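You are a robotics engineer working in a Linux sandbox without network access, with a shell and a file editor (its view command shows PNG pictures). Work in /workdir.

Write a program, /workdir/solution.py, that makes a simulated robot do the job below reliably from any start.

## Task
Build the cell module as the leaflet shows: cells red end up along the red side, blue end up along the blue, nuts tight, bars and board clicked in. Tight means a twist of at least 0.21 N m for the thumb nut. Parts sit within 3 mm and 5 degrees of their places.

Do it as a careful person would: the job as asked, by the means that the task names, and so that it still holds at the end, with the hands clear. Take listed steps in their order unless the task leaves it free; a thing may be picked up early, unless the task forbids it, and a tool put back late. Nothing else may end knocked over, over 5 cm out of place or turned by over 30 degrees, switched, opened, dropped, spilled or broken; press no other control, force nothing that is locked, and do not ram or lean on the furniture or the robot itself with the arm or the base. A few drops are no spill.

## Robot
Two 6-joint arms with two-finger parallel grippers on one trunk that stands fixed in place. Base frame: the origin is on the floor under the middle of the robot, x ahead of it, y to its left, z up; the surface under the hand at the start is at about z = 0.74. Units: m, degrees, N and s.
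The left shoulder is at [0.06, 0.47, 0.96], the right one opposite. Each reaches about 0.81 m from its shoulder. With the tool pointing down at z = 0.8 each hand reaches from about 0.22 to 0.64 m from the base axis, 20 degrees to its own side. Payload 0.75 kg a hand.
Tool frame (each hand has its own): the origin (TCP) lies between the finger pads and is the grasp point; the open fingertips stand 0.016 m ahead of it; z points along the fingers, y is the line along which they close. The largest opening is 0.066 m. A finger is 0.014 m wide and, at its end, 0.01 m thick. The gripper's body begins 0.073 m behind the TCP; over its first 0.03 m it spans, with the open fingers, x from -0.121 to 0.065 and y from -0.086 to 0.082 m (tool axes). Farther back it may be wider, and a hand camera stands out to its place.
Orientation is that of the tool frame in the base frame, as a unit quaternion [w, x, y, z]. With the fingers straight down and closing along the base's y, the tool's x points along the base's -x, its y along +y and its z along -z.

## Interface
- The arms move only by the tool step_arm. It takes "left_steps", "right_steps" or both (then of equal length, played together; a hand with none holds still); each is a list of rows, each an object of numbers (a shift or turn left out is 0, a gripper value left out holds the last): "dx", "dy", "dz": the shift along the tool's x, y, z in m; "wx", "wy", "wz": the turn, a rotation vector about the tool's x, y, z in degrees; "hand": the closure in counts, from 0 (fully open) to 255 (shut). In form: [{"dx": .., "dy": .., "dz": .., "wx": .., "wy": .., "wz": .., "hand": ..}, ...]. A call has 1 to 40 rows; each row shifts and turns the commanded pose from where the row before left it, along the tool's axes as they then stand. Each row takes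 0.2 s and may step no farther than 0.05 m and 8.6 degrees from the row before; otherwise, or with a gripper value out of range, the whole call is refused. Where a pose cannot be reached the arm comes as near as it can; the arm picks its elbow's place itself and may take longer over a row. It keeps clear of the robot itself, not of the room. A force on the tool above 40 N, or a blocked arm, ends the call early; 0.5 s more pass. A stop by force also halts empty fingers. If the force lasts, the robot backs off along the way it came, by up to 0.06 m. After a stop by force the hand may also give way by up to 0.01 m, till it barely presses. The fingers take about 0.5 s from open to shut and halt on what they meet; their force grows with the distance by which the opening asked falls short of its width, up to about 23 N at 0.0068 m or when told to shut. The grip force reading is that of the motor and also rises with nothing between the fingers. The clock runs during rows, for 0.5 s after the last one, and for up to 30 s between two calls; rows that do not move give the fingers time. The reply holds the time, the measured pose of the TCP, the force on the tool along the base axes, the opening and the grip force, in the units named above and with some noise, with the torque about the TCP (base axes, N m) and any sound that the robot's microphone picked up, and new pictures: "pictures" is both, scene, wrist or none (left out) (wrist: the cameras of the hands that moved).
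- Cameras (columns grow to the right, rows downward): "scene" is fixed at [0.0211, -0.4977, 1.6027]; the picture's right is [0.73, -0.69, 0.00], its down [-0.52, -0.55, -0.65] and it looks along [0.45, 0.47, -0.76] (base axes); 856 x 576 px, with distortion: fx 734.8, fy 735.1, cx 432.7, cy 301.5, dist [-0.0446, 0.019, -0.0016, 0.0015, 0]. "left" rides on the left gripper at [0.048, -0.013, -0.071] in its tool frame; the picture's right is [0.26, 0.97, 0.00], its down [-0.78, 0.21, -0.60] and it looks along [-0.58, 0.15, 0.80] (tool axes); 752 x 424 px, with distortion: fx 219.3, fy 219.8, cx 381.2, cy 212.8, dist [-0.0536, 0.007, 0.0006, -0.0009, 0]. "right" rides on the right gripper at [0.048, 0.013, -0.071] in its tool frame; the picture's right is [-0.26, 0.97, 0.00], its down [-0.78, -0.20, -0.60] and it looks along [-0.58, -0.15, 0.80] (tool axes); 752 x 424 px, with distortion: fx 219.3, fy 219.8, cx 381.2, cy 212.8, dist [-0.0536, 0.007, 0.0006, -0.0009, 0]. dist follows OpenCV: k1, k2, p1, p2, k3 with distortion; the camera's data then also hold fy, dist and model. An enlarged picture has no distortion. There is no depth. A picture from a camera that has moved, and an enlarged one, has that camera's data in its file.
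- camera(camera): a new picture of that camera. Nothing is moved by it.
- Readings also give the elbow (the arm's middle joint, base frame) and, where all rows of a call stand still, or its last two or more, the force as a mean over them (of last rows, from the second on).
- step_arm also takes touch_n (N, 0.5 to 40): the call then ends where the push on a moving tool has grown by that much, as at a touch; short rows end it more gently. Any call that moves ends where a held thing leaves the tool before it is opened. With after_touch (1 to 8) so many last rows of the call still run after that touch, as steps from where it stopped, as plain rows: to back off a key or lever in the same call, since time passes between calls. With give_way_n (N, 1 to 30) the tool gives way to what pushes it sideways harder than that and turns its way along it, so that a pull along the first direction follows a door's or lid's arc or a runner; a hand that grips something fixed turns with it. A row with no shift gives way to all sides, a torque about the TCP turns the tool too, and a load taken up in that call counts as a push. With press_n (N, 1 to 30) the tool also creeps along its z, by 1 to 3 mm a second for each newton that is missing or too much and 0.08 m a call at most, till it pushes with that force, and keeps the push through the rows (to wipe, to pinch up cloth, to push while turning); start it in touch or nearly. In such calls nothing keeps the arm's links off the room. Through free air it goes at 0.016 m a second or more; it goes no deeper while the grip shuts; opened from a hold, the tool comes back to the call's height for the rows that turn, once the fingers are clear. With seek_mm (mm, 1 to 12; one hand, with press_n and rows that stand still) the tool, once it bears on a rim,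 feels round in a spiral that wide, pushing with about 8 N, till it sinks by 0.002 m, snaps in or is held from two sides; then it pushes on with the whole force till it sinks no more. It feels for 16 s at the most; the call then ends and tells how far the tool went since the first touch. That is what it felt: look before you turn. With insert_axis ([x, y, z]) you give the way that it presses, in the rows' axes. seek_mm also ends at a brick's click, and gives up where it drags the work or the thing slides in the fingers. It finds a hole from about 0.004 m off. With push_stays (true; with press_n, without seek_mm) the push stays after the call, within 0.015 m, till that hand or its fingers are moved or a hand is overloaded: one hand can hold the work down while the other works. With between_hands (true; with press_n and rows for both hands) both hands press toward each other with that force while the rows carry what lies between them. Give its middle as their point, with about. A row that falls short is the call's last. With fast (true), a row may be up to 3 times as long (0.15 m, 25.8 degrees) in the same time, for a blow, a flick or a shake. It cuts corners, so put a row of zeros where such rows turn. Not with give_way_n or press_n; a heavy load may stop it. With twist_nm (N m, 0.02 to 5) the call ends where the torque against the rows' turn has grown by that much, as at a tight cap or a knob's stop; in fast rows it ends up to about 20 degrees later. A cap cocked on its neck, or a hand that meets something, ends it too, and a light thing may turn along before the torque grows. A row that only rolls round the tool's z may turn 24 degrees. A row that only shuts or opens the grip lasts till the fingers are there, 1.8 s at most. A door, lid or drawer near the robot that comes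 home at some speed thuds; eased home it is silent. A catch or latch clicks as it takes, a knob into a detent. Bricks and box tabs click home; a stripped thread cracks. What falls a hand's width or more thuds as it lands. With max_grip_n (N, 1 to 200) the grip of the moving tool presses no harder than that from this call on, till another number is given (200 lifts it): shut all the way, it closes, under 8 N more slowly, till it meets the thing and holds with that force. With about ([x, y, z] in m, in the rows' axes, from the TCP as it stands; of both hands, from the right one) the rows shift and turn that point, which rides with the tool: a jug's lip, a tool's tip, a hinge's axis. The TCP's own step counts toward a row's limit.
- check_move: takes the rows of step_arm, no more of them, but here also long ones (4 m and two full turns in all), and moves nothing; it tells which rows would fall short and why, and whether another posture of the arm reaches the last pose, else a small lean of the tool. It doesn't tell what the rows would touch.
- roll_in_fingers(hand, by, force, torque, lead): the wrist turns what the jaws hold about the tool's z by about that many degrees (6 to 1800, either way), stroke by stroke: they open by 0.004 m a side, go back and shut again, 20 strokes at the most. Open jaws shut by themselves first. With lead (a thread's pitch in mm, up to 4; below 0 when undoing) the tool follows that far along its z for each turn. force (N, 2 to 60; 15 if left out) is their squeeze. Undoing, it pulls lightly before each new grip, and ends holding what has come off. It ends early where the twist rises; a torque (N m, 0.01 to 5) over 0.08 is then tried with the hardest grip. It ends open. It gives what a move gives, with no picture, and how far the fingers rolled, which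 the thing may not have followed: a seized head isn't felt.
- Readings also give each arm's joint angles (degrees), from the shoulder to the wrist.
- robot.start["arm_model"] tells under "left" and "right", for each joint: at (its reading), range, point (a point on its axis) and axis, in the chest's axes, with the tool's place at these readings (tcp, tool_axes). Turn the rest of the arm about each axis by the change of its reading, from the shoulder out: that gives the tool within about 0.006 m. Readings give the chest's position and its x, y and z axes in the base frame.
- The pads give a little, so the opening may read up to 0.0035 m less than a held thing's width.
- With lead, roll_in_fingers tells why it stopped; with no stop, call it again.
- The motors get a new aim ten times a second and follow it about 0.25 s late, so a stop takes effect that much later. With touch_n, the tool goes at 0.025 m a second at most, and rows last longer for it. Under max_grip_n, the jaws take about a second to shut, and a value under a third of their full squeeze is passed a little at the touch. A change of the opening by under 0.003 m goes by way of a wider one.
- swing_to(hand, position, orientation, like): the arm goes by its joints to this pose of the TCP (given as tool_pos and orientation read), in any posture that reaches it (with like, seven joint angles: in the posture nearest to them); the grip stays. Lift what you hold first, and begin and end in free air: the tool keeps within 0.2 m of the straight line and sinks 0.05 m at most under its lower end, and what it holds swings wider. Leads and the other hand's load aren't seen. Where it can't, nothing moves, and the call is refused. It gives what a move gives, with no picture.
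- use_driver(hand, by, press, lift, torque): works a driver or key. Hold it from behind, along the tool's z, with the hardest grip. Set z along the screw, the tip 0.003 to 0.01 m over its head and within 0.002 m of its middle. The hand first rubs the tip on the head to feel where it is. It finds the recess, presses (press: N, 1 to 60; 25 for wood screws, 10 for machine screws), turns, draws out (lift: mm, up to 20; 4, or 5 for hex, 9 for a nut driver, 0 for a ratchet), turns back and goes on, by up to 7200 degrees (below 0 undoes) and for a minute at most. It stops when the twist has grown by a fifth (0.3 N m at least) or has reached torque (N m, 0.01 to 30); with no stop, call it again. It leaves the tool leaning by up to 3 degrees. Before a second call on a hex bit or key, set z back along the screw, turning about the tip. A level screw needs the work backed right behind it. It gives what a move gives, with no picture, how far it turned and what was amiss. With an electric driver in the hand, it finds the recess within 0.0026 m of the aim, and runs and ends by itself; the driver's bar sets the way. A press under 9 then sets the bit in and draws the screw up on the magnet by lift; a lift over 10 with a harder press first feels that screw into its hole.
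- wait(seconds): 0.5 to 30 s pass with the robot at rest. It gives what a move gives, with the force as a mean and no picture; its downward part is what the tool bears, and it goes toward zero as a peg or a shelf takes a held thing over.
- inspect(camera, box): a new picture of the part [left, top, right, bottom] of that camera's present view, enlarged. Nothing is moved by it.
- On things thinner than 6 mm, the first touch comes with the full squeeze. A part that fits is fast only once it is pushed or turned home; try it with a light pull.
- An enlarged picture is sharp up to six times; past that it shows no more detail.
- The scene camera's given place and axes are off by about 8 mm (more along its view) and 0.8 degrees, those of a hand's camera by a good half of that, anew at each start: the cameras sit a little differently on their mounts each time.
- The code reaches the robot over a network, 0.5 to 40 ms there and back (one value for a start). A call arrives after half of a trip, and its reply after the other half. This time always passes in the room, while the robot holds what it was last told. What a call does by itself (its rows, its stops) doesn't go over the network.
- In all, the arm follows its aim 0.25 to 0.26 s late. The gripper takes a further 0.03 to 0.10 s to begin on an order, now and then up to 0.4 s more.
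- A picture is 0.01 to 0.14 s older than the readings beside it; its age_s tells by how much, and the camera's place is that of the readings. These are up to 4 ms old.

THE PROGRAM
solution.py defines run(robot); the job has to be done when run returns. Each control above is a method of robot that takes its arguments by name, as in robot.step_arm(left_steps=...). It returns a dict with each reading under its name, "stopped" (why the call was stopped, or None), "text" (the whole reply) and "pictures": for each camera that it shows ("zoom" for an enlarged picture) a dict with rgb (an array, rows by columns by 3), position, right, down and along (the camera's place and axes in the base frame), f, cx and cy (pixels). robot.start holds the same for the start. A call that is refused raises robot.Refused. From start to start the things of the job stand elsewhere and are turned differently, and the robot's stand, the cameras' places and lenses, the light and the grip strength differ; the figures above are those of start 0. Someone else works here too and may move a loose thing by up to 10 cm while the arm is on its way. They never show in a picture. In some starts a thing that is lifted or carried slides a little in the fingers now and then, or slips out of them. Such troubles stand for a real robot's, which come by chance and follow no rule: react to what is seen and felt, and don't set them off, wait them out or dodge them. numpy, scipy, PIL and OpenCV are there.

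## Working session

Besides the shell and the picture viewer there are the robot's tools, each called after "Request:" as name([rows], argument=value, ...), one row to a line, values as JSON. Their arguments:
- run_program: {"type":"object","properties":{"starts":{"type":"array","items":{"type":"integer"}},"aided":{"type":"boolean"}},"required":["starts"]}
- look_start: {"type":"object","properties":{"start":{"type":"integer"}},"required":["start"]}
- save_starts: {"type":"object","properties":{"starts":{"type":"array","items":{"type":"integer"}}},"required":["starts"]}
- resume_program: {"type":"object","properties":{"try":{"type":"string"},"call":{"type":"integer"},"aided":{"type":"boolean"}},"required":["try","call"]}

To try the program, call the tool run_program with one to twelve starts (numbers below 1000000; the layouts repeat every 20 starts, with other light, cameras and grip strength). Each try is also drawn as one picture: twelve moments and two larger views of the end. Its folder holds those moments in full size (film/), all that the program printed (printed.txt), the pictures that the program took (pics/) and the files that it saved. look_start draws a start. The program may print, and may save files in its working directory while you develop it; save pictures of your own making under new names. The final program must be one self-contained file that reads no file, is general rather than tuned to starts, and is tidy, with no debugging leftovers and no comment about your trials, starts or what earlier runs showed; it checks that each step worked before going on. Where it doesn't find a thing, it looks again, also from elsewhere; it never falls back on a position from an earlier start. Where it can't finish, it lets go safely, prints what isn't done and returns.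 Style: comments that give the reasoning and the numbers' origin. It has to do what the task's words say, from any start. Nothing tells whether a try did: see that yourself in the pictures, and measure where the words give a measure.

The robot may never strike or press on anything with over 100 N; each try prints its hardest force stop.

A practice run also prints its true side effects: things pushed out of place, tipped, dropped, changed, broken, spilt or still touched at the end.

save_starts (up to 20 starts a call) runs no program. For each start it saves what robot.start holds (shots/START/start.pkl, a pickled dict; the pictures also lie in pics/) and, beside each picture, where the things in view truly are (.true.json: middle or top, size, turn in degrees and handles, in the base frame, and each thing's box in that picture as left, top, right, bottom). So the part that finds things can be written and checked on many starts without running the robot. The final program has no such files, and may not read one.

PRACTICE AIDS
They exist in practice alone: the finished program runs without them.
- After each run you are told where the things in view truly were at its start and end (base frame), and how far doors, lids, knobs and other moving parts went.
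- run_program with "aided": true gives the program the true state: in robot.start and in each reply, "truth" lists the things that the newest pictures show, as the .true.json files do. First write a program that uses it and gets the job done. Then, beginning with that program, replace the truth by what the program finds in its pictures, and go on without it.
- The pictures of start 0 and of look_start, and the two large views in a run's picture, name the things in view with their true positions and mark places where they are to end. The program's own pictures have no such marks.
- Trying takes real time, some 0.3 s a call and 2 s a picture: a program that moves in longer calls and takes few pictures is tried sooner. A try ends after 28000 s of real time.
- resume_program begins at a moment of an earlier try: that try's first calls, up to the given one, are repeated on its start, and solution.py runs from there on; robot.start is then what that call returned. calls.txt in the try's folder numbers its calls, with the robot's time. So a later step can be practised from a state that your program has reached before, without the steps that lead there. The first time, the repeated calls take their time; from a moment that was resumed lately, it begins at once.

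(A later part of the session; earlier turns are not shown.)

```bash
cd /workdir; cat src/p3_view.py src/p4_kin.py
```

```text
# ---------------------------------------------------------------- pictures

# Each colour as a mean and a spread of (log red/green, log blue/green, log brightness), all taken
# against the bare table in the same picture, which cancels exposure and colour cast.
LOOKS = np.array([
    [0.00, 0.00, -0.12, 0.03, 0.035, 0.24],   # WOOD
    [0.82, 0.05, -0.58, 0.25, 0.10, 0.38],    # RED
    [-0.35, 0.56, -0.60, 0.16, 0.13, 0.38],   # BLUE
    [0.11, -0.58, -0.28, 0.10, 0.16, 0.40],   # GOLD
    [-0.61, -0.33, -1.10, 0.16, 0.16, 0.35],  # GREEN
    [-0.25, 0.25, -0.48, 0.06, 0.07, 0.28],   # PAD
    [-0.04, 0.14, -1.35, 0.09, 0.11, 0.38],   # BLACK
    [-0.05, 0.15, -0.80, 0.06, 0.07, 0.32],   # SLATE
    [-0.05, 0.14, -0.72, 0.06, 0.07, 0.36],   # GREY
    [-0.06, 0.13, 0.02, 0.06, 0.07, 0.35],    # METAL
    [-0.05, 0.10, 0.08, 0.05, 0.05, 0.20],    # WHITE
    [0.32, -0.18, -0.50, 0.18, 0.16, 0.40],   # COPPER
    [-0.04, 0.13, -0.85, 0.08, 0.10, 0.30],   # DOT
    [0.00, 0.00, 0.00, 1.00, 1.00, 1.00],     # HIDDEN: shaded recesses, never matched
], np.float32)
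_CONTRAST = norm((LOOKS[:, None, :3] - LOOKS[:, :3]) / np.hypot(LOOKS[:, None, 3:], LOOKS[:, 3:]), axis=2)
DISTINCT = _CONTRAST > 1.3
DISTINCT[HIDDEN] = DISTINCT[:, HIDDEN] = False


def features(rgb):
    logs = np.log(np.maximum(rgb, 0) + 0.06)
    return np.stack([logs[..., 0] - logs[..., 1], logs[..., 2] - logs[..., 1],
                     np.log(np.maximum(rgb.mean(-1), 0) + 0.06) - 0.058], -1)


def unlikeness(feats, colours):
    look = LOOKS[colours]
    return np.square((feats - look[..., :3]) / look[..., 3:]).sum(-1)


def likeness(feats, colours):
    """1 for a pixel that looks just like the colour, 0.5 at about three spreads from it."""
    return 1 / (1 + np.square(unlikeness(feats, colours) / 9))


class View:
    """One picture as a pinhole camera that stands where the map has the hand's camera."""

    def __init__(self, picture, camera):
        self.camera, self.pose = camera, camera.pose
        self.f, self.centre = picture["f"], np.array([picture["cx"], picture["cy"]])
        self.rgb = np.asarray(picture["rgb"])
        self.size = np.array(self.rgb.shape[1::-1])
        self.free = np.ones(self.rgb.shape[:2], np.uint8)
        if picture.get("dist") is not None:
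            k = np.array([[self.f, 0, self.centre[0]], [0, self.f, self.centre[1]], [0, 0, 1]])
            lens = k.copy()
            lens[1, 1] = picture["fy"]
            maps = cv2.initUndistortRectifyMap(lens, np.asarray(picture["dist"], float), None, k,
                                               tuple(self.size), cv2.CV_32FC1)
            self.rgb = cv2.remap(self.rgb, *maps, cv2.INTER_CUBIC)
        self.wood = np.ones(3, np.float32)
        self.maps = {}

    @property
    def eye(self):
        return self.pose[:3, 3]

    def depth(self, points):
        return (points - self.eye) @ self.pose[:3, 2]

    def scale(self, point):
        """Pixels to the metre at this point."""
        return self.f / max(self.depth(point), 0.03)

    def project(self, points):
        local = (np.asarray(points) - self.eye) @ self.pose[:3, :3]
        return self.centre + self.f * local[..., :2] / np.maximum(local[..., 2:], 5 * MM)

    def rays(self, pixels):
        flat = (np.asarray(pixels) - self.centre) / self.f
        return unit(np.concatenate([flat, np.ones(flat.shape[:-1] + (1,))], -1) @ self.pose[:3, :3].T)

    def onto(self, pixels, height):
        rays = self.rays(pixels)
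        return self.eye + rays * (height - self.eye[2]) / np.minimum(rays[..., 2:], -1e-3)

    def shows(self, pixels):
        at = np.clip(np.rint(pixels), 0, self.size - 1).astype(int)
        inside = ((pixels > 2) & (pixels < self.size - 3)).all(-1)
        return inside & (self.free[at[..., 1], at[..., 0]] > 0)

    def sees(self, points):
        return self.shows(self.project(points)) & (self.depth(points) > 0.02)

    def colours(self, pixels):
        """Colours at a 2-D array of pixels, relative to the table's."""
        at = np.ascontiguousarray(pixels, np.float32)
        return cv2.remap(self.rgb, at, None, cv2.INTER_LINEAR, borderMode=cv2.BORDER_REPLICATE) / self.wood

    def rate(self, points, colours, blur):
        """How much the picture, blurred by so many pixels, has these colours at these points.
        What it doesn't show counts as undecided."""
        if not self.maps:
            small = cv2.resize(self.rgb, None, fx=0.5, fy=0.5, interpolation=cv2.INTER_AREA)
            feats = features(small / self.wood)
            off = np.stack([unlikeness(feats, c) for c in range(HIDDEN)], -1)
            maps = np.exp((off.min(-1, keepdims=True) - off) / 8) / (1 + np.square(off / 12))
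            maps[cv2.resize(self.free, small.shape[1::-1], interpolation=cv2.INTER_NEAREST) == 0] = 0.3
            maps[[0, -1]] = maps[:, [0, -1]] = 0.3
            self.maps[0] = maps
        level = int(np.clip(np.rint(np.log2(max(blur, 1))), 0, 3))
        if level not in self.maps:
            widened = cv2.dilate(self.maps[0], cv2.getStructuringElement(cv2.MORPH_ELLIPSE, (2 * level + 1,) * 2))
            self.maps[level] = cv2.GaussianBlur(widened, (0, 0), 2 ** level / 2.5)
        maps = self.maps[level]
        at = np.clip(self.project(points) / 2 + 0.25, 0, np.array(maps.shape[1::-1]) - 1).astype(np.int32)
        return maps[at[..., 1], at[..., 0], colours]

    def mask(self, points):
        """Rule out the pixels behind the convex hull of these points."""
        pixels = np.clip(self.project(points), -2e4, 2e4)
        cv2.fillConvexPoly(self.free, cv2.convexHull(np.rint(pixels).astype(np.int32)), 0)

    def balance(self, fallback):
        """Take the table's colour from the warm, bright pixels that look at the work area."""
        grid = np.stack(np.meshgrid(*(np.arange(4, n - 4, 6) for n in self.size)), -1).reshape(-1, 2)
        spot = self.onto(grid, TABLE)
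        keep = self.shows(grid) & (np.abs(spot[:, :2] - [0.46, 0]) < [0.24, 0.58]).all(1)
        rgb = self.rgb[grid[keep, 1], grid[keep, 0]].astype(np.float32) + 1
        red, blue = rgb[:, 0] / rgb[:, 1], rgb[:, 2] / rgb[:, 1]
        rgb = rgb[(red > 0.98) & (red < 1.3) & (blue > 0.65) & (blue < 0.96) & (rgb[:, 1] > 70)]
        enough = len(rgb) > 150
        self.wood = np.median(rgb[rgb[:, 1] >= np.percentile(rgb[:, 1], 40)], 0) if enough else fallback
        return self.wood


class Solid:
    """A shape at a pose."""

    def __init__(self, shape, where):
        self.shape, self.pose = shape, where

    @property
    def middle(self):
        return apply(self.pose, self.shape.middle)

    def distance(self, points):
        return self.shape.distance(apply(inv(self.pose), points))


def first_hits(solids, eye, rays):
    """Distance and colour of what each ray meets first; the table is taken to lie behind all."""
    depth, colour = np.full(len(rays), np.inf), np.full(len(rays), WOOD)
    for solid in solids:
        to = solid.middle - eye
        k = np.flatnonzero(np.square(rays @ to) > to @ to - solid.shape.radius ** 2)
        if len(k):
            d, c = solid.shape.cast(apply(inv(solid.pose), eye), rays[k] @ solid.pose[:3, :3])
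            nearer = d < depth[k]
            depth[k[nearer]], colour[k[nearer]] = d[nearer], c[nearer]
    return depth, colour


class Outline:
    """The visible edges of one solid that have a clearly different colour on either side."""

    def __init__(self, view, solid, others):
        self.view, self.solid = view, solid
        points, tangents = solid.shape.edges_from(apply(inv(solid.pose), view.eye))
        world = apply(solid.pose, points)
        k = np.flatnonzero(view.sees(world))
        depth = first_hits([solid] + others, view.eye, unit(world[k] - view.eye))[0]
        k = k[depth > norm(world[k] - view.eye, axis=1) - 0.6 * MM]
        pixels = view.project(world[k])
        along = unit(view.project(world[k] + 0.1 * MM * tangents[k] @ solid.pose[:3, :3].T) - pixels)
        normals = np.c_[along[:, 1], -along[:, 0]]
        probes = pixels[:, None] + np.array([-2.6, -0.5, 0.5, 2.6])[:, None] * normals[:, None]
        seen = first_hits([solid] + others, view.eye, view.rays(probes.reshape(-1, 2)))[1].reshape(-1, 4)
        good = (seen[:, 0] == seen[:, 1]) & (seen[:, 2] == seen[:, 3]) & DISTINCT[seen[:, 1], seen[:, 2]]
        self.points, self.normals, self.colours = points[k[good]], normals[good], seen[good, 1:3]
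        self.found, self.weights = pixels[good], np.zeros(good.sum())

    def match(self, reach):
        """Seek each edge along its normal, up to reach pixels from where it should lie."""
        view = self.view
        pixels = view.project(apply(self.solid.pose, self.points))
        steps = np.arange(-reach - 3, reach + 4)
        line = pixels[:, None] + steps[:, None] * self.normals[:, None]
        along = self.normals[:, None, ::-1] * [0.7, -0.7]
        rgb = (view.colours(line + along) + view.colours(line - along)) / 2
        before, after = features((rgb[:, :-6] + rgb[:, 1:-5]) / 2), features((rgb[:, 5:-1] + rgb[:, 6:]) / 2)
        a, b = self.colours[:, :1], self.colours[:, 1:]
        # What should be table may as well be floor, shadow or an arm, so it need not look like wood.
        fits = (np.maximum(likeness(before, a), 0.4 * (a == WOOD))
                * np.maximum(likeness(after, b), 0.4 * (b == WOOD)))
        scale = np.hypot(LOOKS[a, 3:], LOOKS[b, 3:])
        wanted = (LOOKS[b, :3] - LOOKS[a, :3]) / scale
        change = ((after - before) / scale * wanted).sum(-1) / np.square(wanted).sum(-1)
        steep = norm(rgb[:, 4:-2] - rgb[:, 2:-4], axis=2)
        score = fits * np.clip(change / 0.7, 0, 1) * np.minimum(steep / 0.12, 1) * view.shows(line[:, 3:-3])
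        best = (score * (1 + 0.3 * np.sqrt(steep)) / (1 + 0.5 * np.square(steps[3:-3] / reach))).argmax(1)
        rows = np.arange(len(pixels))
        near = rgb[rows[:, None], best[:, None] + np.arange(7)] ** GAMMA
        slope = np.square(np.maximum((np.diff(near, axis=1) * (near[:, 5:6] - near[:, 1:2])).sum(-1), 0))
        offset = steps[best] + slope @ (np.arange(6) + 0.5) / (slope.sum(1) + 1e-12)
        self.found = pixels + offset[:, None] * self.normals
        self.weights = np.where(score[rows, best] > 0.2, score[rows, best], 0)

    def misses(self):
        """Pixel error of each edge, with its derivatives by a nudge of the solid."""
        view = self.view
        world = apply(self.solid.pose, self.points)
        pixels = view.project(world)
        slant = ((pixels - view.centre) * self.normals).sum(1)
        grad = np.c_[view.f * self.normals, -slant] @ view.pose[:3, :3].T / view.depth(world)[:, None]
        return (((self.found - pixels) * self.normals).sum(1),
                np.c_[grad, np.cross(world - self.solid.pose[:3, 3], grad)])

    def agreement(self):
        """The share of the edges that were found within 1.5 pixels or about half a millimetre."""
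        if not len(self.points):
            return 0.0
        near = max(1.5, 0.55 * MM * self.view.scale(apply(self.solid.pose, self.points.mean(0))))
        return np.mean((self.weights > 0) & (np.abs(self.misses()[0]) < near))


GAMMA = 1.0
FEWEST_EDGES = 12


def fit(view, solid, doubt, others, outline_type=Outline):
    """Move the solid within its doubt till its edges lie on the picture's.

    Returns the outline, and the picture's evidence on the nudge from the solid's first pose as an
    information matrix and vector."""
    home, basis = solid.pose, root(doubt)
    x = np.zeros(6)
    start = align(view, solid, basis, others) if outline_type is Outline else x
    solid.pose, x = nudged(home, basis @ start), start
    for reach in (8, 4, 3, 2) if outline_type is Outline else (40, 25, 14, 8, 4, 3, 2):
        if reach in (40, 8, 3):
            outline = outline_type(view, solid, others)
        if len(outline.points) < FEWEST_EDGES:
            return outline, np.zeros((6, 6)), np.zeros(6)
        outline.match(reach)
        for width in (0.6 * reach, 0.35 * reach, 0.25 * reach):
            miss, jacobian = outline.misses()
            w = outline.weights / (1 + np.square(miss / max(width, 0.6)))
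            # Neighbouring edge points err alike, so a solid counts as 40 points at most.
            w *= 40 / max(outline.weights.sum(), 40) / max(0.15 * reach, 0.45) ** 2
            information = jacobian.T @ (jacobian * w[:, None])
            evidence = jacobian.T @ (w * miss) + information @ basis @ x
            x = np.linalg.solve(np.eye(6) + basis.T @ information @ basis, basis.T @ evidence)
            solid.pose = nudged(home, basis @ x)
    return outline, information, evidence


class Swatches:
    """Some visible points well inside each colour of a solid and of the table round it."""

    def __init__(self, solid, others, eye, count, ground=True):
        rng = np.random.default_rng(0)
        edges = solid.shape.points[solid.shape.tints != HIDDEN]
        near = apply(solid.pose, edges[rng.integers(len(edges), size=400)])
        rays = unit(near + rng.normal(0, 5 * MM, near.shape) - eye)
        depth, colour = first_hits([solid], eye, rays)
        keep = (first_hits(others, eye, rays)[0] >= depth) & (colour != HIDDEN) & (ground | (colour != WOOD))
        depth = np.where(colour == WOOD, norm(near - eye, axis=1), depth)
        points, colour = (eye + rays * depth[:, None])[keep], colour[keep]
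        # The vivid colours come in stripes only 3 mm wide; the others leave more room.
        margin = np.where((colour >= RED) & (colour <= PAD), 0.7 * MM, 1.6 * MM)
        for step in (1, 1, 1), (1, -1, -1), (-1, 1, -1), (-1, -1, 1):
            colour[first_hits([solid], eye, unit(points + np.outer(margin, step) - eye))[1] != colour] = HIDDEN
        groups = [np.flatnonzero(colour == c)[:count] for c in range(HIDDEN) if (colour == c).sum() > 2]
        k = np.concatenate(groups + [np.zeros(0, int)])
        self.points, self.colours = points[k], colour[k]
        member = self.colours[:, None] == np.unique(self.colours)
        self.means = member / np.maximum(member.sum(0), 1)

    def score(self, rates):
        """Every colour has to be there, so their shares count by their geometric mean."""
        return np.exp(np.log(rates @ self.means + 0.02).sum(-1) / max(self.means.shape[1], 2))

    def merit(self, view):
        """The score over the points that a picture shows."""
        shown = view.sees(self.points)
        weights = self.means * shown[:, None]
        weights = weights[:, np.count_nonzero(weights, axis=0) > 2]
        shares = view.rate(self.points, self.colours, 1) @ weights / weights.sum(0)
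        return np.exp(np.log(shares + 0.02).mean()) if len(shares) else 0.5


def align(view, solid, basis, others):
    """Rough search by colour, for errors too large for the edges: it draws nudges from the doubt,
    keeps the best, and draws again round them. Returns the best in units of the basis."""
    rng = np.random.default_rng(0)
    mean, width = np.zeros(6), np.eye(6) * 1.2
    reach = (norm(basis[:3]) + solid.shape.radius * norm(basis[3:])) * view.scale(solid.middle)
    if reach < 3:
        return mean
    swatches = Swatches(solid, others, view.eye, 30)
    arms = (swatches.points - solid.pose[:3, 3]).T
    for blur, draws in ((4, 1500), (2, 500), (1, 400), (1, 300))[int(reach < 10):]:
        x = mean + rng.normal(size=(draws, 6)) @ width.T
        d = x @ basis.T
        moved = (Rotation.from_rotvec(d[:, 3:]).as_matrix() @ arms).transpose(0, 2, 1)
        score = swatches.score(view.rate(moved + solid.pose[:3, 3] + d[:, None, :3], swatches.colours, blur))
        best = x[np.argsort(0.006 * np.square(x).sum(1) - score)[:16]]
        mean = best[:4].mean(0) if blur < 4 else best[0]
        width = root(np.cov(best.T) * 0.7 + np.eye(6) * (blur / reach) ** 2)
    return mean


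# ---------------------------------------------------------------- the arms' geometry

# Read off robot.start["arm_model"]: each joint's axis, and its place in the frame of the one before.
AXES = (2, 1, 1, 2, 1, 2)
LINKS = ((0, 0, 0), (0, 0, 0), (0.05955, 0, 0.3), (0, 0, 0.2), (0, 0, 0.1), (0, 0, 0.1047))
HAND = 0.095
UPPER_ARM, FOREARM, WRIST_TO_TCP = np.hypot(0.05955, 0.3), 0.3, 0.1047 + HAND
ELBOW_CRANK = np.arctan2(0.05955, 0.3)
DOWN = np.diag([-1.0, 1.0, -1.0])
WIDEST = 0.066
# The fingertips' middle lies this far towards the camera from the tool's axis, as the pictures show.
FINGER_X = 3.4 * MM
HAND_BODY = list(itertools.product((-0.121, 0.065), (-0.086, 0.082), (-0.073, -0.2)))


def frames(q):
    """The frames of the six joints and of the tool, from the shoulder."""
    m, out = np.eye(4), []
    for angle, axis, link in zip(q, AXES, LINKS):
        m = m @ pose(turn(angle * EYE[axis]), link)
        out.append(m)
    return out + [m @ shift(z=HAND)]


def angles(tool):
    """The joint angles, elbow up, for tool poses given from the shoulder; nan beyond reach."""
    x, y, z = np.moveaxis(tool[..., :3, 3] - WRIST_TO_TCP * tool[..., :3, 2], -1, 0)
    cosine = (x * x + y * y + z * z - UPPER_ARM ** 2 - FOREARM ** 2) / (2 * UPPER_ARM * FOREARM)
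    bend, swing = np.arccos(np.where(np.abs(cosine) <= 1, cosine, np.nan)), np.arctan2(y, x)
    lift = np.arctan2(np.hypot(x, y), z) - np.arctan2(FOREARM * np.sin(bend), UPPER_ARM + FOREARM * cosine)
    sin, cos = np.sin(lift + bend), np.cos(lift + bend)
    forearm = np.stack([cos * np.cos(swing), cos * np.sin(swing), -sin, -np.sin(swing), np.cos(swing), 0 * sin,
                        sin * np.cos(swing), sin * np.sin(swing), cos], -1)
    w = forearm.reshape(forearm.shape[:-1] + (3, 3)) @ tool[..., :3, :3]
    return np.stack([swing, lift - ELBOW_CRANK, bend + ELBOW_CRANK, np.arctan2(w[..., 1, 2], w[..., 0, 2]),
                     np.arccos(np.clip(w[..., 2, 2], -1, 1)), np.arctan2(w[..., 2, 1], -w[..., 2, 0])], -1)


def jacobian(links, point):
    """The nudge at a point of the hand for a turn of each joint."""
    axes = np.array([m[:3, axis] for m, axis in zip(links, AXES)])
    return np.c_[np.cross(axes, point - np.array([m[:3, 3] for m in links[:6]])), axes].T


def finger_hulls(opening, margin):
    """Corners of convex pieces that cover the fingers: each a wedge with a knuckle on the camera's side."""
    hulls = []
    for side in SIDES:
        hulls.append([(FINGER_X + s * (5 * MM + margin + 0.23 * back), side * (opening / 2 + y), 0.016 - back)
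                      for back in (-1.5 * margin, 0.075) for s in SIDES
                      for y in (-0.75 * margin, MM + margin + 0.45 * max(back, 0))])
        hulls.append([(FINGER_X + x + margin, side * (opening / 2 + y), z) for y in (-0.5 * margin, 0.036)
                      for x, z in ((0.019, -0.028), (0.027, -0.04), (0.028, -0.06), (0, -0.07), (-0.03, -0.06))])
    return hulls


class FingerOutline(Outline):
    """The edges near the open fingertips that the hand's own camera sees against the table."""

    def __init__(self, view, solid, others):
        self.view, self.solid = view, solid
        back, across = np.linspace(2, 24, 12), np.linspace(-3.5, 3.5, 8)
        half = WIDEST / 2 / MM
        lines = []
        for side in SIDES:
            lines += [(np.c_[-5 - 0.21 * back, side * half + 0 * back, 15 - back], (-1, -side, 0)),
                      (np.c_[5 + 0.21 * back, side * (half + 1 + 0.39 * back), 15 - back], (1, side, 0.5)),
                      (np.c_[across, side * half + 0 * across, 15 + 0 * across], (0, -side, 0.3))]
        lines = [(line * MM + (FINGER_X, 0, 0), np.array(outward) * MM) for line, outward in lines]
        normals = []
        for line, outward in lines:
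            first, last, out = view.project(apply(solid.pose, [line[0], line[-1], line[0] + outward]))
            normal = unit(last - first)[::-1] * [1, -1]
            normals += [normal * np.sign(normal @ (out - first))] * len(line)
        self.points, self.normals = np.concatenate([line for line, _ in lines]), np.array(normals)
        self.colours = np.tile([BLACK, WOOD], (len(normals), 1))
```

```bash
cd /workdir; cat src/p5_map.py src/p6_eye.py
```

```text
# ---------------------------------------------------------------- the map

class Body:
    """Anything that the map places: a pose in its parent's frame, with slots for that pose's error."""

    def __init__(self, parent, local):
        self.parent, self.local, self.slots = parent, local, None

    @property
    def pose(self):
        return self.local if self.parent is None else self.parent.pose @ self.local

    def correct(self, error):
        self.local = nudged(self.local, error)

    def leverage(self):
        """The nudge of this body for an error in each slot of the map."""
        rows, axes = np.zeros((6, Map.SLOTS)), EYE
        if self.parent is not None:
            above = self.parent.pose
            rows, axes = carry(self.pose[:3, 3] - above[:3, 3]) @ self.parent.leverage(), above[:3, :3]
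        rows[:, self.slots] = both(axes)
        return rows


class Chain(Body):
    """An arm. Its tool is not where the motors say: each joint is off by a fixed angle and by one
    that grows with the load on it, and the shoulder stands a little shifted and tilted."""

    # The task gives 2 to 6 degrees for the sum of them at the tool.
    DOUBT = spread(*[1.3 * DEG] * 3, *[2.5 * DEG] * 3, *[6 * MM] * 3, *[0.7 * DEG] * 2, 0.02, 0.02, 0.1, 0.1)

    def __init__(self, shoulder):
        super().__init__(None, np.eye(4))
        self.shoulder, self.errors, self.q = shoulder, np.zeros(15), np.zeros(6)

    def foot(self):
        return pose(turn([*self.errors[9:11], 0]), self.shoulder + self.errors[6:9])

    @staticmethod
    def load(q):
        """The lever of the hand's weight about the four joints that can bear it."""
        links = frames(q)
        return jacobian(links, apply(links[5], (-0.015, 0, 0)))[2, 1:5]

    def offsets(self, q):
        return self.errors[:6] + np.r_[0, self.errors[11:] * self.load(q), 0]

    def tool_at(self, q):
        return self.foot() @ frames(q + self.offsets(q))[-1]

    def angles_for(self, tool):
        q = angles(inv(self.foot()) @ tool)
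        return None if np.isnan(q).any() else q - self.offsets(q - self.errors[:6])

    def place(self, q):
        self.q, self.local = q, self.tool_at(q)

    def correct(self, error):
        self.errors = self.errors + error
        self.place(self.q)

    def leverage(self):
        foot, point = self.foot(), self.local[:3, 3]
        joints = jacobian([foot @ m for m in frames(self.q + self.offsets(self.q))], point)
        rows = np.zeros((6, Map.SLOTS))
        rows[:, self.slots] = np.c_[joints, carry(point - foot[:3, 3])[:, :5], joints[:, 1:5] * self.load(self.q)]
        return rows


class Part(Body, Solid):
    def __init__(self, kind, where):
        super().__init__(None, where)
        self.kind, self.shape = kind, SHAPES[kind]

    def snapshot(self):
        return Solid(self.shape, self.pose)


def flat_doubt(kind, sideways, turned):
    """The doubt of a part that rests on something level."""
    return spread(sideways, sideways, 0.2 * MM, 0.1 * DEG, 0.1 * DEG, turned)


UNSEEN, GONE, DOUBTFUL, THERE = range(4)


class Map:
    """One Kalman filter over both arms' errors, the cameras' mounts and the poses of all parts,
    so that every picture both calibrates the arm and places the parts that it shows."""

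    SLOTS = 240
    AREA = np.array([[0.2, -0.64], [0.84, 0.64]])

    def __init__(self):
        self.doubt = np.zeros((self.SLOTS, self.SLOTS))
        self.bodies, self.suspects, self.templates = [], [], {}

    def add(self, body, doubt):
        taken = [slot for b in self.bodies for slot in b.slots]
        body.slots = np.setdiff1d(np.arange(self.SLOTS), taken)[:len(doubt)]
        self.bodies.append(body)
        self.loosen(body, doubt, keep=0)
        return body

    def remove(self, body):
        self.bodies.remove(body)

    def loosen(self, body, doubt, keep=1.0):
        self.doubt[body.slots] *= keep
        self.doubt[:, body.slots] *= keep
        self.doubt[np.ix_(body.slots, body.slots)] += doubt

    def attach(self, part, parent, local, doubt):
        part.parent, part.local = parent, local
        self.loosen(part, doubt, keep=0)

    def parts(self, kind=None):
        found = [b for b in self.bodies if isinstance(b, Part) and kind in (None, b.kind) and b not in self.suspects]
        return sorted(found, key=lambda part: list(SHAPES).index(part.kind))

    def solids(self, but=()):
        return [part.snapshot() for part in self.parts() if part not in but]

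    def between(self, body, camera):
        """Leverage on the pose of a body as a camera sees it."""
        return body.leverage() - carry(body.pose[:3, 3] - camera.pose[:3, 3]) @ camera.leverage()

    def absorb(self, rows, information, evidence):
        cross = self.doubt @ rows.T
        gain = cross @ inv(np.eye(len(rows)) + information @ rows @ cross)
        error = gain @ evidence
        self.doubt -= gain @ information @ cross.T
        self.doubt = (self.doubt + self.doubt.T) / 2
        for body in self.bodies:
            body.correct(error[body.slots])

    def locate(self, view, part, new=False):
        """Fit one part to the picture and learn from it, if enough of its edges and colours agree.
        Says whether it is THERE, GONE, DOUBTFUL or, with too little of it in view, UNSEEN."""
        solid, rows, others = part.snapshot(), self.between(part, view.camera), self.solids(but=[part])
        marks = apply(solid.pose, solid.shape.points[solid.shape.tints != HIDDEN][::3])
        screens = [p for p in self.parts() if p is not part and p.kind not in ("rack", "stand")]
        clear = first_hits(screens, view.eye, unit(marks - view.eye))[0] > norm(marks - view.eye, axis=1)
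        shown = (view.sees(marks) & clear).mean()
        if shown < (0.15 if not new else 0.6 if solid.shape.radius > 0.08 else 0.75):
            return UNSEEN
        leeway = spread(*[0.5 * MM] * 3, *[0.3 * DEG] * 3)
        outline, information, evidence = fit(view, solid, rows @ self.doubt @ rows.T + leeway, others)
        if len(outline.points) < FEWEST_EDGES:
            return UNSEEN
        agreement, merit = outline.agreement(), Swatches(solid, others, view.eye, 30).merit(view)
        self.report(view, part, outline, agreement, shown, merit)
        strict = new or self.uncertainty(view, part) > 0.012
        if agreement < (0.75 if strict else 0.6) or merit < (0.55 if strict else 0.35):
            return UNSEEN if shown < 0.5 else GONE if agreement < 0.35 and merit < 0.4 else DOUBTFUL
        # The shapes are right to about 0.15 mm, which limits how well their size tells their distance.
        ray = solid.middle - view.eye
        blur = spread(*[0.1 * MM] * 3, *[0.15 * MM / solid.shape.radius] * 3)
        blur[:3, :3] += np.outer(ray, ray) * (0.2 * MM / solid.shape.radius) ** 2
        softer = inv(np.eye(6) + information @ blur * (400 if part.kind == "leaflet" else 1))
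        self.absorb(rows, softer @ information, softer @ evidence)
        view.pose = view.camera.pose
        return THERE

    def report(self, *args):
        pass

    def uncertainty(self, view, part):
        rows = self.between(part, view.camera)[:2]
        return np.sqrt(np.trace(rows @ self.doubt @ rows.T))

    def template(self, kind, way, towards):
        """Swatches of a resting part, for the nearest of a few directions from which it may be seen."""
        key = (kind, way, *towards)
        if key not in self.templates:
            solid = Solid(SHAPES[kind], RESTS[kind][way][0])
            eye = solid.middle + 0.4 * rz(towards[0] * 30 * DEG) @ ry(towards[1] * 15 * DEG) @ UP
            # A cell may stand in the rack, and the board in its stand, which hide their feet.
            housed = way == 0 and kind in ("cell", "board")
            cover = [Solid(COLLAR, shift())] if housed else []
            self.templates[key] = Swatches(solid, cover, eye, 36 if kind == "rack" else 16, ground=not housed)
        return self.templates[key]

    def guesses(self, view, kind, way):
        """Poses at which the picture has the colours of this kind of part, the best first."""
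        rest, colour, key = RESTS[kind][way]
        key = apply(rest, np.array(key) * MM)
        upright = kind in ROUND and abs(rest[2, 2]) > 0.9
        step = (8 if kind == "rack" else 2 if upright else 4) * MM
        spots = np.stack(np.meshgrid(*(np.arange(a, b, step) for a, b in self.AREA.T), TABLE + key[2]), -1)
        spots = spots[view.sees(spots)]
        blur = min(step, 3 * MM) * 0.8 * view.f / (view.eye[2] - TABLE)
        spots = spots[view.rate(spots, colour, blur) > 0.45]
        depth, behind = first_hits(self.solids(), view.eye, unit(spots - view.eye))
        spots = spots[(depth > norm(spots - view.eye, axis=1) + 4 * MM) & (behind != colour) & (behind != HIDDEN)]
        to = unit(view.eye - spots)
        bins = np.rint(np.c_[np.arctan2(to[:, 1], to[:, 0]) / (30 * DEG), np.arccos(to[:, 2]) / (15 * DEG)])
        found = []
        for azimuth, slant in np.unique(bins, axis=0):
            here = spots[(bins == (azimuth, slant)).all(1)]
            for yaw in np.arange(0, 360, 360 if upright else 6):
                swatches, axes = self.template(kind, way, (round(azimuth - yaw / 30) % 12, slant)), rz(yaw * DEG)
                if colour not in swatches.colours:
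                    continue
                points = here[:, None] + (swatches.points - key) @ axes.T
                scores = swatches.score(view.rate(points, swatches.colours, blur))
                found += [(scores[i], pose(axes, here[i] - axes @ key) @ rest)
                          for i in np.argsort(-scores)[:400 if upright else 4] if scores[i] > 0.45]
        kept = []
        for score, where in sorted(found, key=lambda guess: -guess[0]):
            middle = apply(where, SHAPES[kind].middle)
            if all(norm(middle - other) > 0.018 for other in kept):
                kept.append(middle)
                yield score, where

    def discover(self, view, kind, fallen, unsettled):
        """Add the parts of this kind that the picture shows and the map lacks."""
        for way in range(len(RESTS[kind]) if fallen else min(len(RESTS[kind]), 1)):
            failures = 0
            for score, where in self.guesses(view, kind, way) if self.lacks(kind) else ():
                where = self.raised(kind, where, view)
                middle = apply(where, SHAPES[kind].middle)[None]
                if any(p.distance(middle)[0] < (0.04 if p in unsettled and p.kind == kind else 4 * MM)
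                       for p in self.parts() if p.kind not in ("rack", "stand")):
                    continue
                part = self.add(Part(kind, where), flat_doubt(kind, 5 * MM, 4 * DEG))
                part.score = score
                self.tie(part, view)
                new = [part]
                if kind == "board" and way == 0 and self.lacks("stand"):
                    new.append(self.add(Part("stand", shift(z=-6 * MM)), flat_doubt("stand", MM, DEG)))
                    new[1].parent = part
                if self.locate(view, part, new=True) == THERE:
                    for other in new[1:]:
                        self.rebase(other, None)
                else:
                    failures += 1
                    for body in new:
                        self.remove(body)
                if failures > 4 or not self.lacks(kind):
                    break

    def lacks(self, kind):
        return COUNTS[kind] - len(self.parts(kind))

    def rebase(self, part, parent):
        """Let a part ride with another parent, staying where it is and as well known as it is."""
        rows, where = part.leverage(), part.pose
        if parent is not None:
            rows = both(parent.pose[:3, :3].T) @ self.between(part, parent)
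            where = inv(parent.pose) @ where
        part.parent, part.local = parent, where
        self.derive(part, rows, 0)

    def derive(self, part, rows, own):
        cross = rows @ self.doubt
        self.doubt[part.slots], self.doubt[:, part.slots] = cross, cross.T
        self.doubt[np.ix_(part.slots, part.slots)] = own + cross @ rows.T

    def tie(self, part, view):
        """A new part was placed through the camera, so it shares the camera's errors on the table."""
        ray = part.pose[:3, 3] - view.eye
        onto = np.zeros((6, 6))
        onto[:3, :3], onto[5, 5] = EYE - np.outer(ray, UP) / ray[2], 1
        self.derive(part, onto @ carry(ray) @ view.camera.leverage(), self.doubt[np.ix_(part.slots, part.slots)])

    def raised(self, kind, where, view):
        """A cell that stands in the rack stands on its floor."""
        for rack in self.parts("rack") if kind == "cell" else ():
            if rack.distance(where[None, :3, 3])[0] < 2 * MM:
                ray = apply(where, (0, 0, CELL_LENGTH)) - view.eye
                return shift(*ray * RACK_FLOOR / ray[2]) @ where
        return where

    def study(self, view, fallen=False):
        """Check the known parts against a picture, large and unlike ones first, drop the loose ones
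        that are gone, and add new ones. Returns the parts that it confirmed."""
        verdicts, tried = {}, {}
        for part in 2 * self.parts():
            unsure = self.uncertainty(view, part)
            # While the camera is unsure by a good part of the cells' spacing, one could pass for another.
            vague = unsure > 0.012 and part.kind in ("cell", "stand")
            if not (vague or verdicts.get(part) == THERE or unsure > 0.6 * tried.get(part, np.inf)):
                verdicts[part], tried[part] = self.locate(view, part), unsure
        known = self.parts()
        unsettled = [part for part in known if self.uncertainty(view, part) > 0.008]
        # A part that doesn't fit stands aside, so that it can be found anew if it was shifted or misread.
        self.suspects = [part for part in known if verdicts.get(part) in (GONE, DOUBTFUL) and part.parent is None
                         and not any(other.parent is part for other in known)
                         and (part.kind not in ROUND or part not in unsettled)][:8]
        for kind in RESTS:
            self.discover(view, kind, fallen, unsettled)
        new = [part for part in self.parts() if part not in known]
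        while self.suspects:
            part = self.suspects.pop()
            replaced = any(p.kind == part.kind and norm(p.middle - part.middle) < 0.02 for p in new)
            if replaced or self.lacks(part.kind) < 0 or verdicts[part] == GONE and part not in unsettled:
                self.remove(part)
        return new + [part for part in known if verdicts.get(part) == THERE]


# ---------------------------------------------------------------- an arm as the map knows it

def pose_in(reply, side):
    return pose(Rotation.from_quat(np.roll(reply[side + "_orientation"], -1)).as_matrix(), reply[side + "_tool_pos"])


def camera_in(picture):
    axes = np.array([picture[k] for k in ("right", "down", "along")]).T
    return pose(Rotation.from_matrix(axes).as_matrix(), picture["position"])


class Limb:
    """Where an arm's tool and camera truly are, and what its camera shows."""

    # What the arm's model leaves unexplained; it changes as the posture does.
    SLACK = spread(*[0.6 * MM] * 3, *[0.15 * DEG] * 3)

    def __init__(self, start, world, side):
        self.world, self.side, self.other = world, side, None
        self.shoulder = np.add(start["chest position"], start["arm_model"][side]["point"][1])
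        self.chain = world.add(Chain(self.shoulder), Chain.DOUBT)
        self.tool = world.add(Body(self.chain, np.eye(4)), self.SLACK)
        self.mount = inv(pose_in(start, side)) @ camera_in(start["pictures"][side])
        self.camera = world.add(Body(self.tool, self.mount), spread(*[4 * MM] * 3, *[0.4 * DEG] * 3))
        self.opening, self.wood = start[side + "_grip_width"], np.array([190, 172, 145], np.float32)
        self.follow(pose_in(start, side))

    def follow(self, reading):
        """Take over a tool pose as the motors read it."""
        q = angles(shift(*-self.shoulder) @ reading)
        keep = 0.95 * np.exp(-norm(q - self.chain.q) / 0.8)
        self.chain.place(q)
        self.tool.local = nudged(np.eye(4), keep * gap(self.tool.local, np.eye(4)))
        self.world.loosen(self.tool, (1 - keep ** 2) * self.SLACK, keep)

    def view_of(self, picture):
        """A picture of this hand's camera, placed by the readings that came with it."""
        self.follow(camera_in(picture) @ inv(self.mount))
        view = View(picture, self.camera)
        self.hide_hands(view)
        self.wood = view.balance(self.wood)
        return view

    def hide_hands(self, view):
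        view.free[:] = 1
        for hull in finger_hulls(self.opening, 2 * MM):
            view.mask(apply(self.tool.pose, hull))
        for hull in finger_hulls(self.other.opening, 2 * MM) + [HAND_BODY]:
            corners = apply(self.other.tool.pose, hull)
            if view.depth(corners).min() > 0.01:
                view.mask(corners)

    def find_mount(self, view):
        """Learn how the camera sits on the hand from where it sees the open fingertips."""
        view.free[:] = 1
        rows = self.world.between(self.tool, self.camera)
        doubt = rows @ self.world.doubt @ rows.T
        solid = Solid(None, self.tool.pose)
        outline, information, evidence = fit(view, solid, doubt, [], FingerOutline)
        self.world.report(view, None, outline, outline.agreement(), 1, 1)
        if outline.agreement() > 0.6:
            softer = inv(np.eye(6) + information @ spread(*[0.4 * MM] * 3, *[2 * DEG] * 3))
            self.world.absorb(rows, softer @ information, softer @ evidence)
            view.pose = self.camera.pose
        self.hide_hands(view)
```

```bash
cd /workdir; cat src/p7_arm.py src/p8_plan.py
```

```text
# ---------------------------------------------------------------- moving an arm

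# The TCP's height for long moves: a cell in the fingers then clears the finished module by 0.02 m.
TRAVEL = TABLE + 0.21


class Trouble(Exception):
    """A step didn't go as planned; the caller may try again."""


def blend(a, b, t):
    return nudged(a, t * gap(b, a))


def hand_pose(place, azimuth, tilt=0.0, roll=0.0):
    """The tool pointing down at a place, its tip swung out towards the azimuth by the tilt."""
    return pose(rz(azimuth) @ ry(-tilt) @ DOWN @ rz(roll), place)


def counts(width):
    return int(np.clip(round(255 * (1 - width / WIDEST)), 0, 255))


class Arm(Limb):
    """Moves the true tool, allowing for the arm's errors and for its joints' friction."""

    # A moving joint trails its command by a bias and a friction band. These first guesses come
    # from stepping each joint to and fro; every move then refines them.
    BIAS = np.array([0, -0.4, -0.1, 0, 0.15, -0.05]) * DEG
    BAND = np.array([0.15, 0.7, 0.55, 0.25, 0.3, 0.28]) * DEG
    # Joint ranges from arm_model with a reserve; the elbow is kept off its stretch, where it is vague.
    LOWEST = np.array([-165, -95, 26, -160, 12, -165]) * DEG
    HIGHEST = np.array([165, 68.5, 170, 160, 121, 165]) * DEG

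    def __init__(self, robot, world, side):
        super().__init__(robot.start, world, side)
        self.robot, self.reply = robot, robot.start
        self.command, self.astray = pose_in(robot.start, side), True
        self.friction = np.c_[self.BIAS, self.BAND]
        self.friction_doubt = np.tile(spread(0.3 * DEG, 0.1 * DEG), (6, 1, 1))
        self.heading = np.zeros(6)
        self.held, self.grasp, self.inverted, self.parked = None, None, False, False

    def strain(self, tools):
        """For true tool poses, a cost that grows as the elbow nears its stretch and the other joints
        their limits; inf beyond them."""
        q = angles(inv(self.chain.foot()) @ tools) - self.chain.errors[:6]
        room = np.minimum(q - self.LOWEST, self.HIGHEST - q) / DEG
        cost = np.square(np.maximum(1 - room / [20, 12, 25, 40, 20, 20], 0)) @ [1, 1, 3, 2, 2, 1]
        return np.where((room > 0).all(-1), cost + 0.1 * q[..., 5] ** 2, np.inf)

    def solve(self, tool):
        q = self.chain.angles_for(tool @ inv(self.tool.local))
        if q is None:
            raise Trouble(f"the {self.side} arm can't reach a pose on its way")
        return q

    def commanded(self):
        q = angles(shift(*-self.shoulder) @ self.command)
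        return self.chain.q if np.isnan(q).any() else q

    def hear(self, reply):
        self.reply = reply
        for arm in (self, self.other):
            arm.opening = reply[arm.side + "_grip_width"]
            arm.follow(pose_in(reply, arm.side))
        return reply

    def lose_command(self):
        """After a stop, or a call that steers itself, the command is only known to be near the tool."""
        self.command, self.astray = pose_in(self.reply, self.side), True
        self.heading[:] = 0

    def send(self, commands, hand=None, **options):
        """Play a list of joint commands as rows."""
        rows = []
        for q in commands:
            target = shift(*self.shoulder) @ frames(q)[-1]
            step = gap(target, self.command)
            # A row may go 0.05 m and 8.6 degrees.
            for left in range(int(max(norm(step[:3]) / 0.048, norm(step[3:]) / (8.3 * DEG))) + 1, 0, -1):
                then = blend(self.command, target, 1 / left)
                row = gap(inv(self.command) @ then, np.eye(4)) / [1, 1, 1, DEG, DEG, DEG]
                rows.append(dict(zip(("dx", "dy", "dz", "wx", "wy", "wz"), row.tolist())))
                self.command = then
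        if hand is not None:
            rows[0]["hand"] = counts(hand)
        for first in range(0, len(rows), 40):
            self.hear(self.robot.step_arm(**{self.side + "_steps": rows[first:first + 40]}, **options))
            if self.reply["stopped"]:
                self.lose_command()
                raise Trouble(f"the {self.side} arm was stopped: {self.reply['stopped']}")

    def trace(self, path, hand=None, free=True):
        """Go through joint readings, leading each joint by its friction in the way that it turns."""
        begin = before = self.chain.q
        lead, commands = self.commanded() - before, []
        for q in path:
            turning = np.abs(q - before) > 0.04 * DEG
            self.heading = np.where(turning, np.sign(q - before), self.heading)
            lead = np.where(turning, self.friction[:, 0] + self.friction[:, 1] * self.heading, lead)
            before = np.where(turning, q, before)
            commands.append(before + lead)
        self.send(commands, hand)
        if free:
            self.learn_friction(np.abs(before - begin) > 0, norm(before - begin))

    def learn_friction(self, turned, travel):
        trail = self.commanded() - self.chain.q
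        self.friction_doubt[:, 0, 0] += (0.05 * DEG) ** 2 + (0.005 * travel) ** 2
        for j in np.flatnonzero(turned):
            row, doubt = np.array([1, self.heading[j]]), self.friction_doubt[j]
            gain = doubt @ row / (row @ doubt @ row + (0.15 * DEG) ** 2)
            self.friction[j] += gain * np.clip(trail[j] - row @ self.friction[j], -DEG, DEG)
            doubt -= np.outer(gain, row @ doubt)

    @staticmethod
    def eased(step, pace):
        """Fractions of a way at pace metres (or 200 times as many degrees) a row, slow at both ends."""
        rows = int(1.25 * max(norm(step[:3]) / pace, norm(step[3:]) / (200 * pace * DEG))) + 1
        speed = np.minimum(np.minimum(np.arange(rows), np.arange(rows)[::-1]) + 1, 3)
        return np.cumsum(speed) / speed.sum()

    def glide(self, target, pace=0.015, hand=None, free=True):
        """A straight move of the true tool."""
        here = self.tool.pose
        self.trace([self.solve(blend(here, target, t)) for t in self.eased(gap(target, here), pace)], hand, free)

    def trim(self, target, point=(0, 0, 0), within=0.5 * MM, tries=6):
        """Bring a point that rides with the tool over its place at the target. The shoulder and the
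        elbow stick and slip by 0.25 degrees, so small errors are left to the other joints."""
        for _ in range(tries):
            error = gap(target @ shift(*point), self.tool.pose @ shift(*point))
            if norm(error[:2]) < within and abs(error[2]) < 2.5 * MM and norm(error[3:]) < 0.8 * DEG:
                return
            links = [shift(*self.shoulder) @ m for m in frames(self.chain.q)]
            tolerance = np.array([0.1 * MM, 0.1 * MM, 0.7 * MM, 0.25 * DEG, 0.25 * DEG, 0.2 * DEG])
            rows = jacobian(links, apply(self.tool.pose, point)) / tolerance[:, None]
            fine = abs(error[2]) < 2.5 * MM and norm(error[3:]) < 0.8 * DEG
            free = [0, 3, 4, 5] if fine else list(range(6))
            step = np.zeros(6)
            step[free] = np.linalg.solve(rows[:, free].T @ rows[:, free] + np.eye(len(free)) / (3 * DEG) ** 2,
                                         rows[:, free].T @ (error / tolerance))
            self.trace([self.chain.q + step])

    def regain_command(self):
        """swing_to is the one call that sets the command outright; it needs free air."""
        if self.astray:
            here = self.reply
            self.command = pose_in(here, self.side)
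            self.hear(self.robot.swing_to(hand=self.side, position=here[self.side + "_tool_pos"],
                                          orientation=here[self.side + "_orientation"],
                                          like=here[self.side + "_joint angles"]))
            self.astray = False

    def swing(self, target, hand=None):
        """A long move by the joints, which neither dips below its ends nor bulges towards the leaflet."""
        self.regain_command()
        begin, end = self.chain.q, self.solve(target)
        swept = max(np.abs(end - begin).max(), norm(gap(target, self.tool.pose)[3:]))
        floor, front = min(self.tool.pose[2, 3], target[2, 3]), max(self.tool.pose[0, 3], target[0, 3], 0.62)
        path = []
        for t in self.eased(np.r_[0.5 * norm((end - begin)[:3]), 0, 0, swept], 0.035):
            q = begin + t * (end - begin)
            tool = self.chain.tool_at(q)
            kept = self.chain.angles_for(shift(min(front - tool[0, 3], 0), 0, max(floor - tool[2, 3], 0)) @ tool)
            path.append(q if kept is None or t > 0.999 else kept)
        self.trace(path, hand)

    def lifted(self, tool, rise):
        """The pose so much higher, its tip swung outwards as far as reaching it takes."""
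        tool = shift(z=rise) @ tool
        sideways = unit(np.cross(tool[:3, 3] - self.shoulder, UP))
        for swung in np.arange(0, 40, 2) * DEG:
            for back in (0, 0.02, 0.04) if swung > 30 * DEG else (0,):
                there = nudged(tool, np.r_[back * np.cross(sideways, UP), swung * sideways])
                if self.strain(there) < np.inf:
                    return there
        return tool

    def rise(self):
        if self.tool.pose[2, 3] < TRAVEL - 0.02:
            if self.astray:
                self.glide(self.lifted(self.tool.pose, 0.035), pace=0.008, free=False)
                self.regain_command()
            self.descend(self.tool.pose, TRAVEL - self.tool.pose[2, 3], 0, pace=0.02)

    def descend(self, base, to, start, pace=0.012, hand=None):
        """Go straight down or up over a pose, between two heights above it."""
        shares = self.eased(np.r_[to - start, np.zeros(5)], pace)
        offset = gap(self.tool.pose, self.lifted(base, start))
        self.trace([self.solve(nudged(self.lifted(base, start + t * (to - start)), offset * max(1 - 2 * t, 0)))
                    for t in shares], hand)

    def travel(self, base, to, hand=None):
        """Over everything on the table to a height above a pose."""
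        self.other.park()
        self.rise()
        top = max(TRAVEL - base[2, 3], to)
        self.parked = False
        self.swing(self.lifted(base, top), hand)
        if top > to:
            self.descend(base, to, top, pace=0.02)

    def park(self):
        if not self.parked:
            self.rise()
            side = np.sign(self.shoulder[1])
            self.swing(hand_pose((0.27, 0.42 * side, TABLE + 0.28), -0.2 * side))
            self.parked = True

    def call(self, rows, **options):
        """Rows that the robot steers by itself."""
        self.hear(self.robot.step_arm(**{self.side + "_steps": rows}, **options))
        self.lose_command()
        return self.reply

    def grip(self, width):
        self.hear(self.robot.step_arm(**{self.side + "_steps": [{"hand": counts(width)}]}))

    def press(self, force, seek=None, rows=8):
        """Push straight down, feeling round for the hole if seek is given."""
        lower = shift(*self.shoulder) @ frames(self.solve(shift(z=-0.01) @ self.tool.pose))[-1]
        axis = unit(lower[:3, 3] - pose_in(self.reply, self.side)[:3, 3]) @ self.command[:3, :3]
        options = {"seek_mm": seek} if seek else {}
        return self.call([{"dz": 0}] * rows, press_n=force, insert_axis=axis.tolist(), **options)

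    def picture(self, box):
        return self.robot.inspect(camera=self.side, box=[int(v) for v in box])["pictures"]["zoom"]

    def viewpoint(self, spot, distance, roll):
        """The least tilted tool pose from which the camera has the spot in the middle of what it sees
        past the fingers, or None."""
        back = shift(*-apply(self.mount, distance * unit(np.array([0, -0.42, 1]))))
        for tilt in np.arange(-10, 50, 5) * DEG:
            tool = hand_pose(spot, np.arctan2(*(spot - self.shoulder)[1::-1]), tilt, roll) @ back
            if self.strain(tool) < 1.2:
                return tool


# ---------------------------------------------------------------- choosing how to hold a part

# The pads press hardest midway between the TCP and the fingertips.
PINCH = np.array([FINGER_X / 2, 0, 8 * MM])

# Per kind: the direction of closing in the part's frame (degrees), the width there, and the height
# above the part's foot down to which the fingertips may reach (mm).
HOLDS = {
    "cell": [(90, 20.7, 48)],
    "strip": [(90, 24.8, 22)],
    "top": [(90, 13.6, 20), (0, 50, 16)],
    "nut": [(90, 30.4, 6.5)],
    "red bar": [(a, 12.8, 12.2) for a in range(0, 180, 30)],
    "blue bar": [(a, 12.8, 12.2) for a in range(0, 180, 30)],
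    "board": [(90, 7.4, 18), (0, 40, 18)],
}


def alike(kind):
    """The turns about its upright axis that leave a part looking the same."""
    return [pose(rz(a * DEG)) for a in range(0, 360, {"top": 360, "cell": 10, "nut": 10}.get(kind, 180))]


@functools.cache
def hand_shape(opening_mm):
    """The gripper in boxes, from the task's figures and the finger wedges in the pictures."""
    rail, camera, mount = (-30, 34, -86, 86, -160, -73), (34, 68, -28, 28, -95, -62), (-125, -30, -36, 36, -160, -85)
    boxes, x = [(BLACK, *box) for box in (rail, camera, mount)], FINGER_X / MM
    for s in SIDES:
        y = s * opening_mm / 2
        boxes += [(BLACK, x - 8.5, x + 7.5, y, y + s * 10, -8, 16)]
        boxes += [(BLACK, x - 14, x + 14, y, y + s * 18, -28, -8), (BLACK, x - 22, x + 28, y, y + s * 36, -73, -28)]
    return Shape(boxes)


def clearance(solid, obstacles, enough=0.015):
    """The least distance of a solid from the table and the obstacles, up to enough."""
    points = apply(solid.pose, solid.shape.points)
    least = enough
    for other in obstacles:
        near = points[norm(points - other.middle, axis=1) < other.shape.radius + least]
        if len(near) or norm(other.middle - solid.middle) < solid.shape.radius:
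            least = min(least, other.distance(near).min(initial=least),
                        solid.distance(apply(other.pose, other.shape.skin)).min())
        if least == 0:
            break
    return least


class Grasp:
    """The tool's pose in the frame of an upright part (or of a cell on its head), tilted about the
    line of closing to reach farther."""

    def __init__(self, kind, hold, tilt):
        closing, width, floor = hold
        self.kind, self.width, self.tilt = kind, width * MM, tilt
        axes = rz((closing - 90) * DEG) @ ry(-tilt * DEG) @ DOWN
        # The fingertip's lower corner, 8 mm ahead of the pinch and 7 mm beside it, sets the height.
        self.pinch = (floor + 8 * np.cos(tilt * DEG) + 7 * abs(np.sin(tilt * DEG))) * MM * UP
        self.local = pose(axes, self.pinch - axes @ (PINCH * (kind != "nut", 1, 1)))
        self.cost = (tilt / (22 if tilt > 0 else 14)) ** 2 + 0.5 * (tilt != 0)
        if kind.endswith("bar"):
            # Fingers that close along a bar can bear on its back when they press it in.
            self.cost += 1.5 * np.sin(closing * DEG) ** 2

    def skews(self):
        """Costs and turns by which the jaws may meet the part askew; they square it up as they shut."""
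        yield 0, np.eye(4)
        leans = {"strip": (0, -10, 10), "board": (0,)}.get(self.kind, ())
        for yaw, lean in itertools.product((0, -7, 7, -14, 14, -21, 21), leans):
            if yaw or lean:
                askew = pose(rz(yaw * DEG) @ rx(lean * DEG))
                yield 1 + (yaw / (13 if self.kind == "strip" else 5)) ** 2 + (lean / 5) ** 2, shift(*self.pinch) @ askew @ shift(*-self.pinch)

    def opening(self, tool, where, picking):
        """How wide the jaws open to take the part, with more room if askew, or to let it go."""
        askew = 0 if self.kind in ROUND else norm(np.cross(tool[:3, 1], where[:3, :3] @ self.local[:3, 1]))
        return min(self.width + (13 * MM + 0.05 * askew if picking else 5.5 * MM), WIDEST)


@functools.cache
def grasps(kind):
    holds = [(a + half, w, h) for a, w, h in HOLDS[kind] for half in ((0,) if kind in ROUND else (0, 180))]
    return [Grasp(kind, hold, tilt) for hold in holds for tilt in (0, 8, 16, 24, 32, 40, 46, 52, 58, -8, -16, -24, -32)]


def upright(part):
    """The pose of a standing part as its grasps take it: a cell's upper end counts as its top."""
    return part.pose if part.pose[2, 2] > 0 else part.pose @ FLIP


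FLIP = pose(rx(np.pi), (0, 0, CELL_LENGTH))


@functools.cache
def approaches(kind, picking):
    """For each grasp of a kind, the tool's poses in the part's frame, with what each costs."""
    ways = [[(cost, same @ skew @ grasp.local) for same in alike(kind) for cost, skew in grasp.skews()
             if picking or not cost] for grasp in grasps(kind)]
    return np.array([[cost for cost, _ in row] for row in ways]), np.array([[m for _, m in row] for row in ways])


class Station:
    """A pose at which a part is taken or left, and how well each arm and grasp can do that there."""

    def __init__(self, kind, where, obstacles, rise, picking):
        self.kind, self.where, self.obstacles, self.rise, self.picking = kind, where, obstacles, rise, picking
        self.extra, local = approaches(kind, picking)
        self.tools = where @ local
        self.strains, self.found = {}, {}

    def costs(self, arm):
        """The cost of each grasp and way, as far as the arm's joints go."""
        if arm not in self.strains:
            self.strains[arm] = self.extra + np.maximum(arm.strain(self.tools),
                                                        arm.strain(shift(z=self.rise) @ self.tools))
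        return self.strains[arm]

    def bounds(self, arm):
        return self.costs(arm).min(1)

    def best(self, arm, grasp):
        """Cost and tool pose of the best way with this grasp, with the room round the hand counted in."""
        if (arm, grasp) not in self.found:
            g, best = grasps(self.kind).index(grasp), (np.inf, None)
            for k in np.argsort(self.costs(arm)[g]):
                cost, tool = self.costs(arm)[g, k], self.tools[g, k]
                if cost >= best[0]:
                    break
                hand = Solid(hand_shape(round(grasp.opening(tool, self.where, self.picking) / MM)), tool)
                room = min(clearance(hand, self.obstacles), apply(tool, hand.shape.points)[:, 2].min() - TABLE + 8 * MM)
                cost += 2 * (1 - room / 0.015) ** 2 + 8 * max(1 - room / (3 * MM), 0)
                if room > 0.5 * MM and cost < best[0]:
                    best = (cost, tool)
            self.found[arm, grasp] = best
        return self.found[arm, grasp]


def choices(arms, stations):
    """Each arm and grasp with the least that it can cost to serve all these stations, cheapest first."""
    kinds = grasps(stations[0].kind)
    listed = [(grasp.cost + bound, arm, grasp) for arm in arms
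              for grasp, bound in zip(kinds, sum(station.bounds(arm) for station in stations)) if bound < np.inf]
    return sorted(listed, key=lambda choice: choice[0])


def least(arms, stations):
    costs = np.array([grasp.cost for grasp in grasps(stations[0].kind)])
    return min((costs + sum(station.bounds(arm) for station in stations)).min() for arm in arms)


def choose(arms, stations):
    """Cost, arm and grasp of the best way to serve all these stations with one grasp."""
    best = (np.inf, None, None)
    for bound, arm, grasp in choices(arms, stations):
        if bound >= best[0]:
            break
        cost = grasp.cost + sum(station.best(arm, grasp)[0] for station in stations)
        if cost < best[0]:
            best = (cost, arm, grasp)
    return best
```

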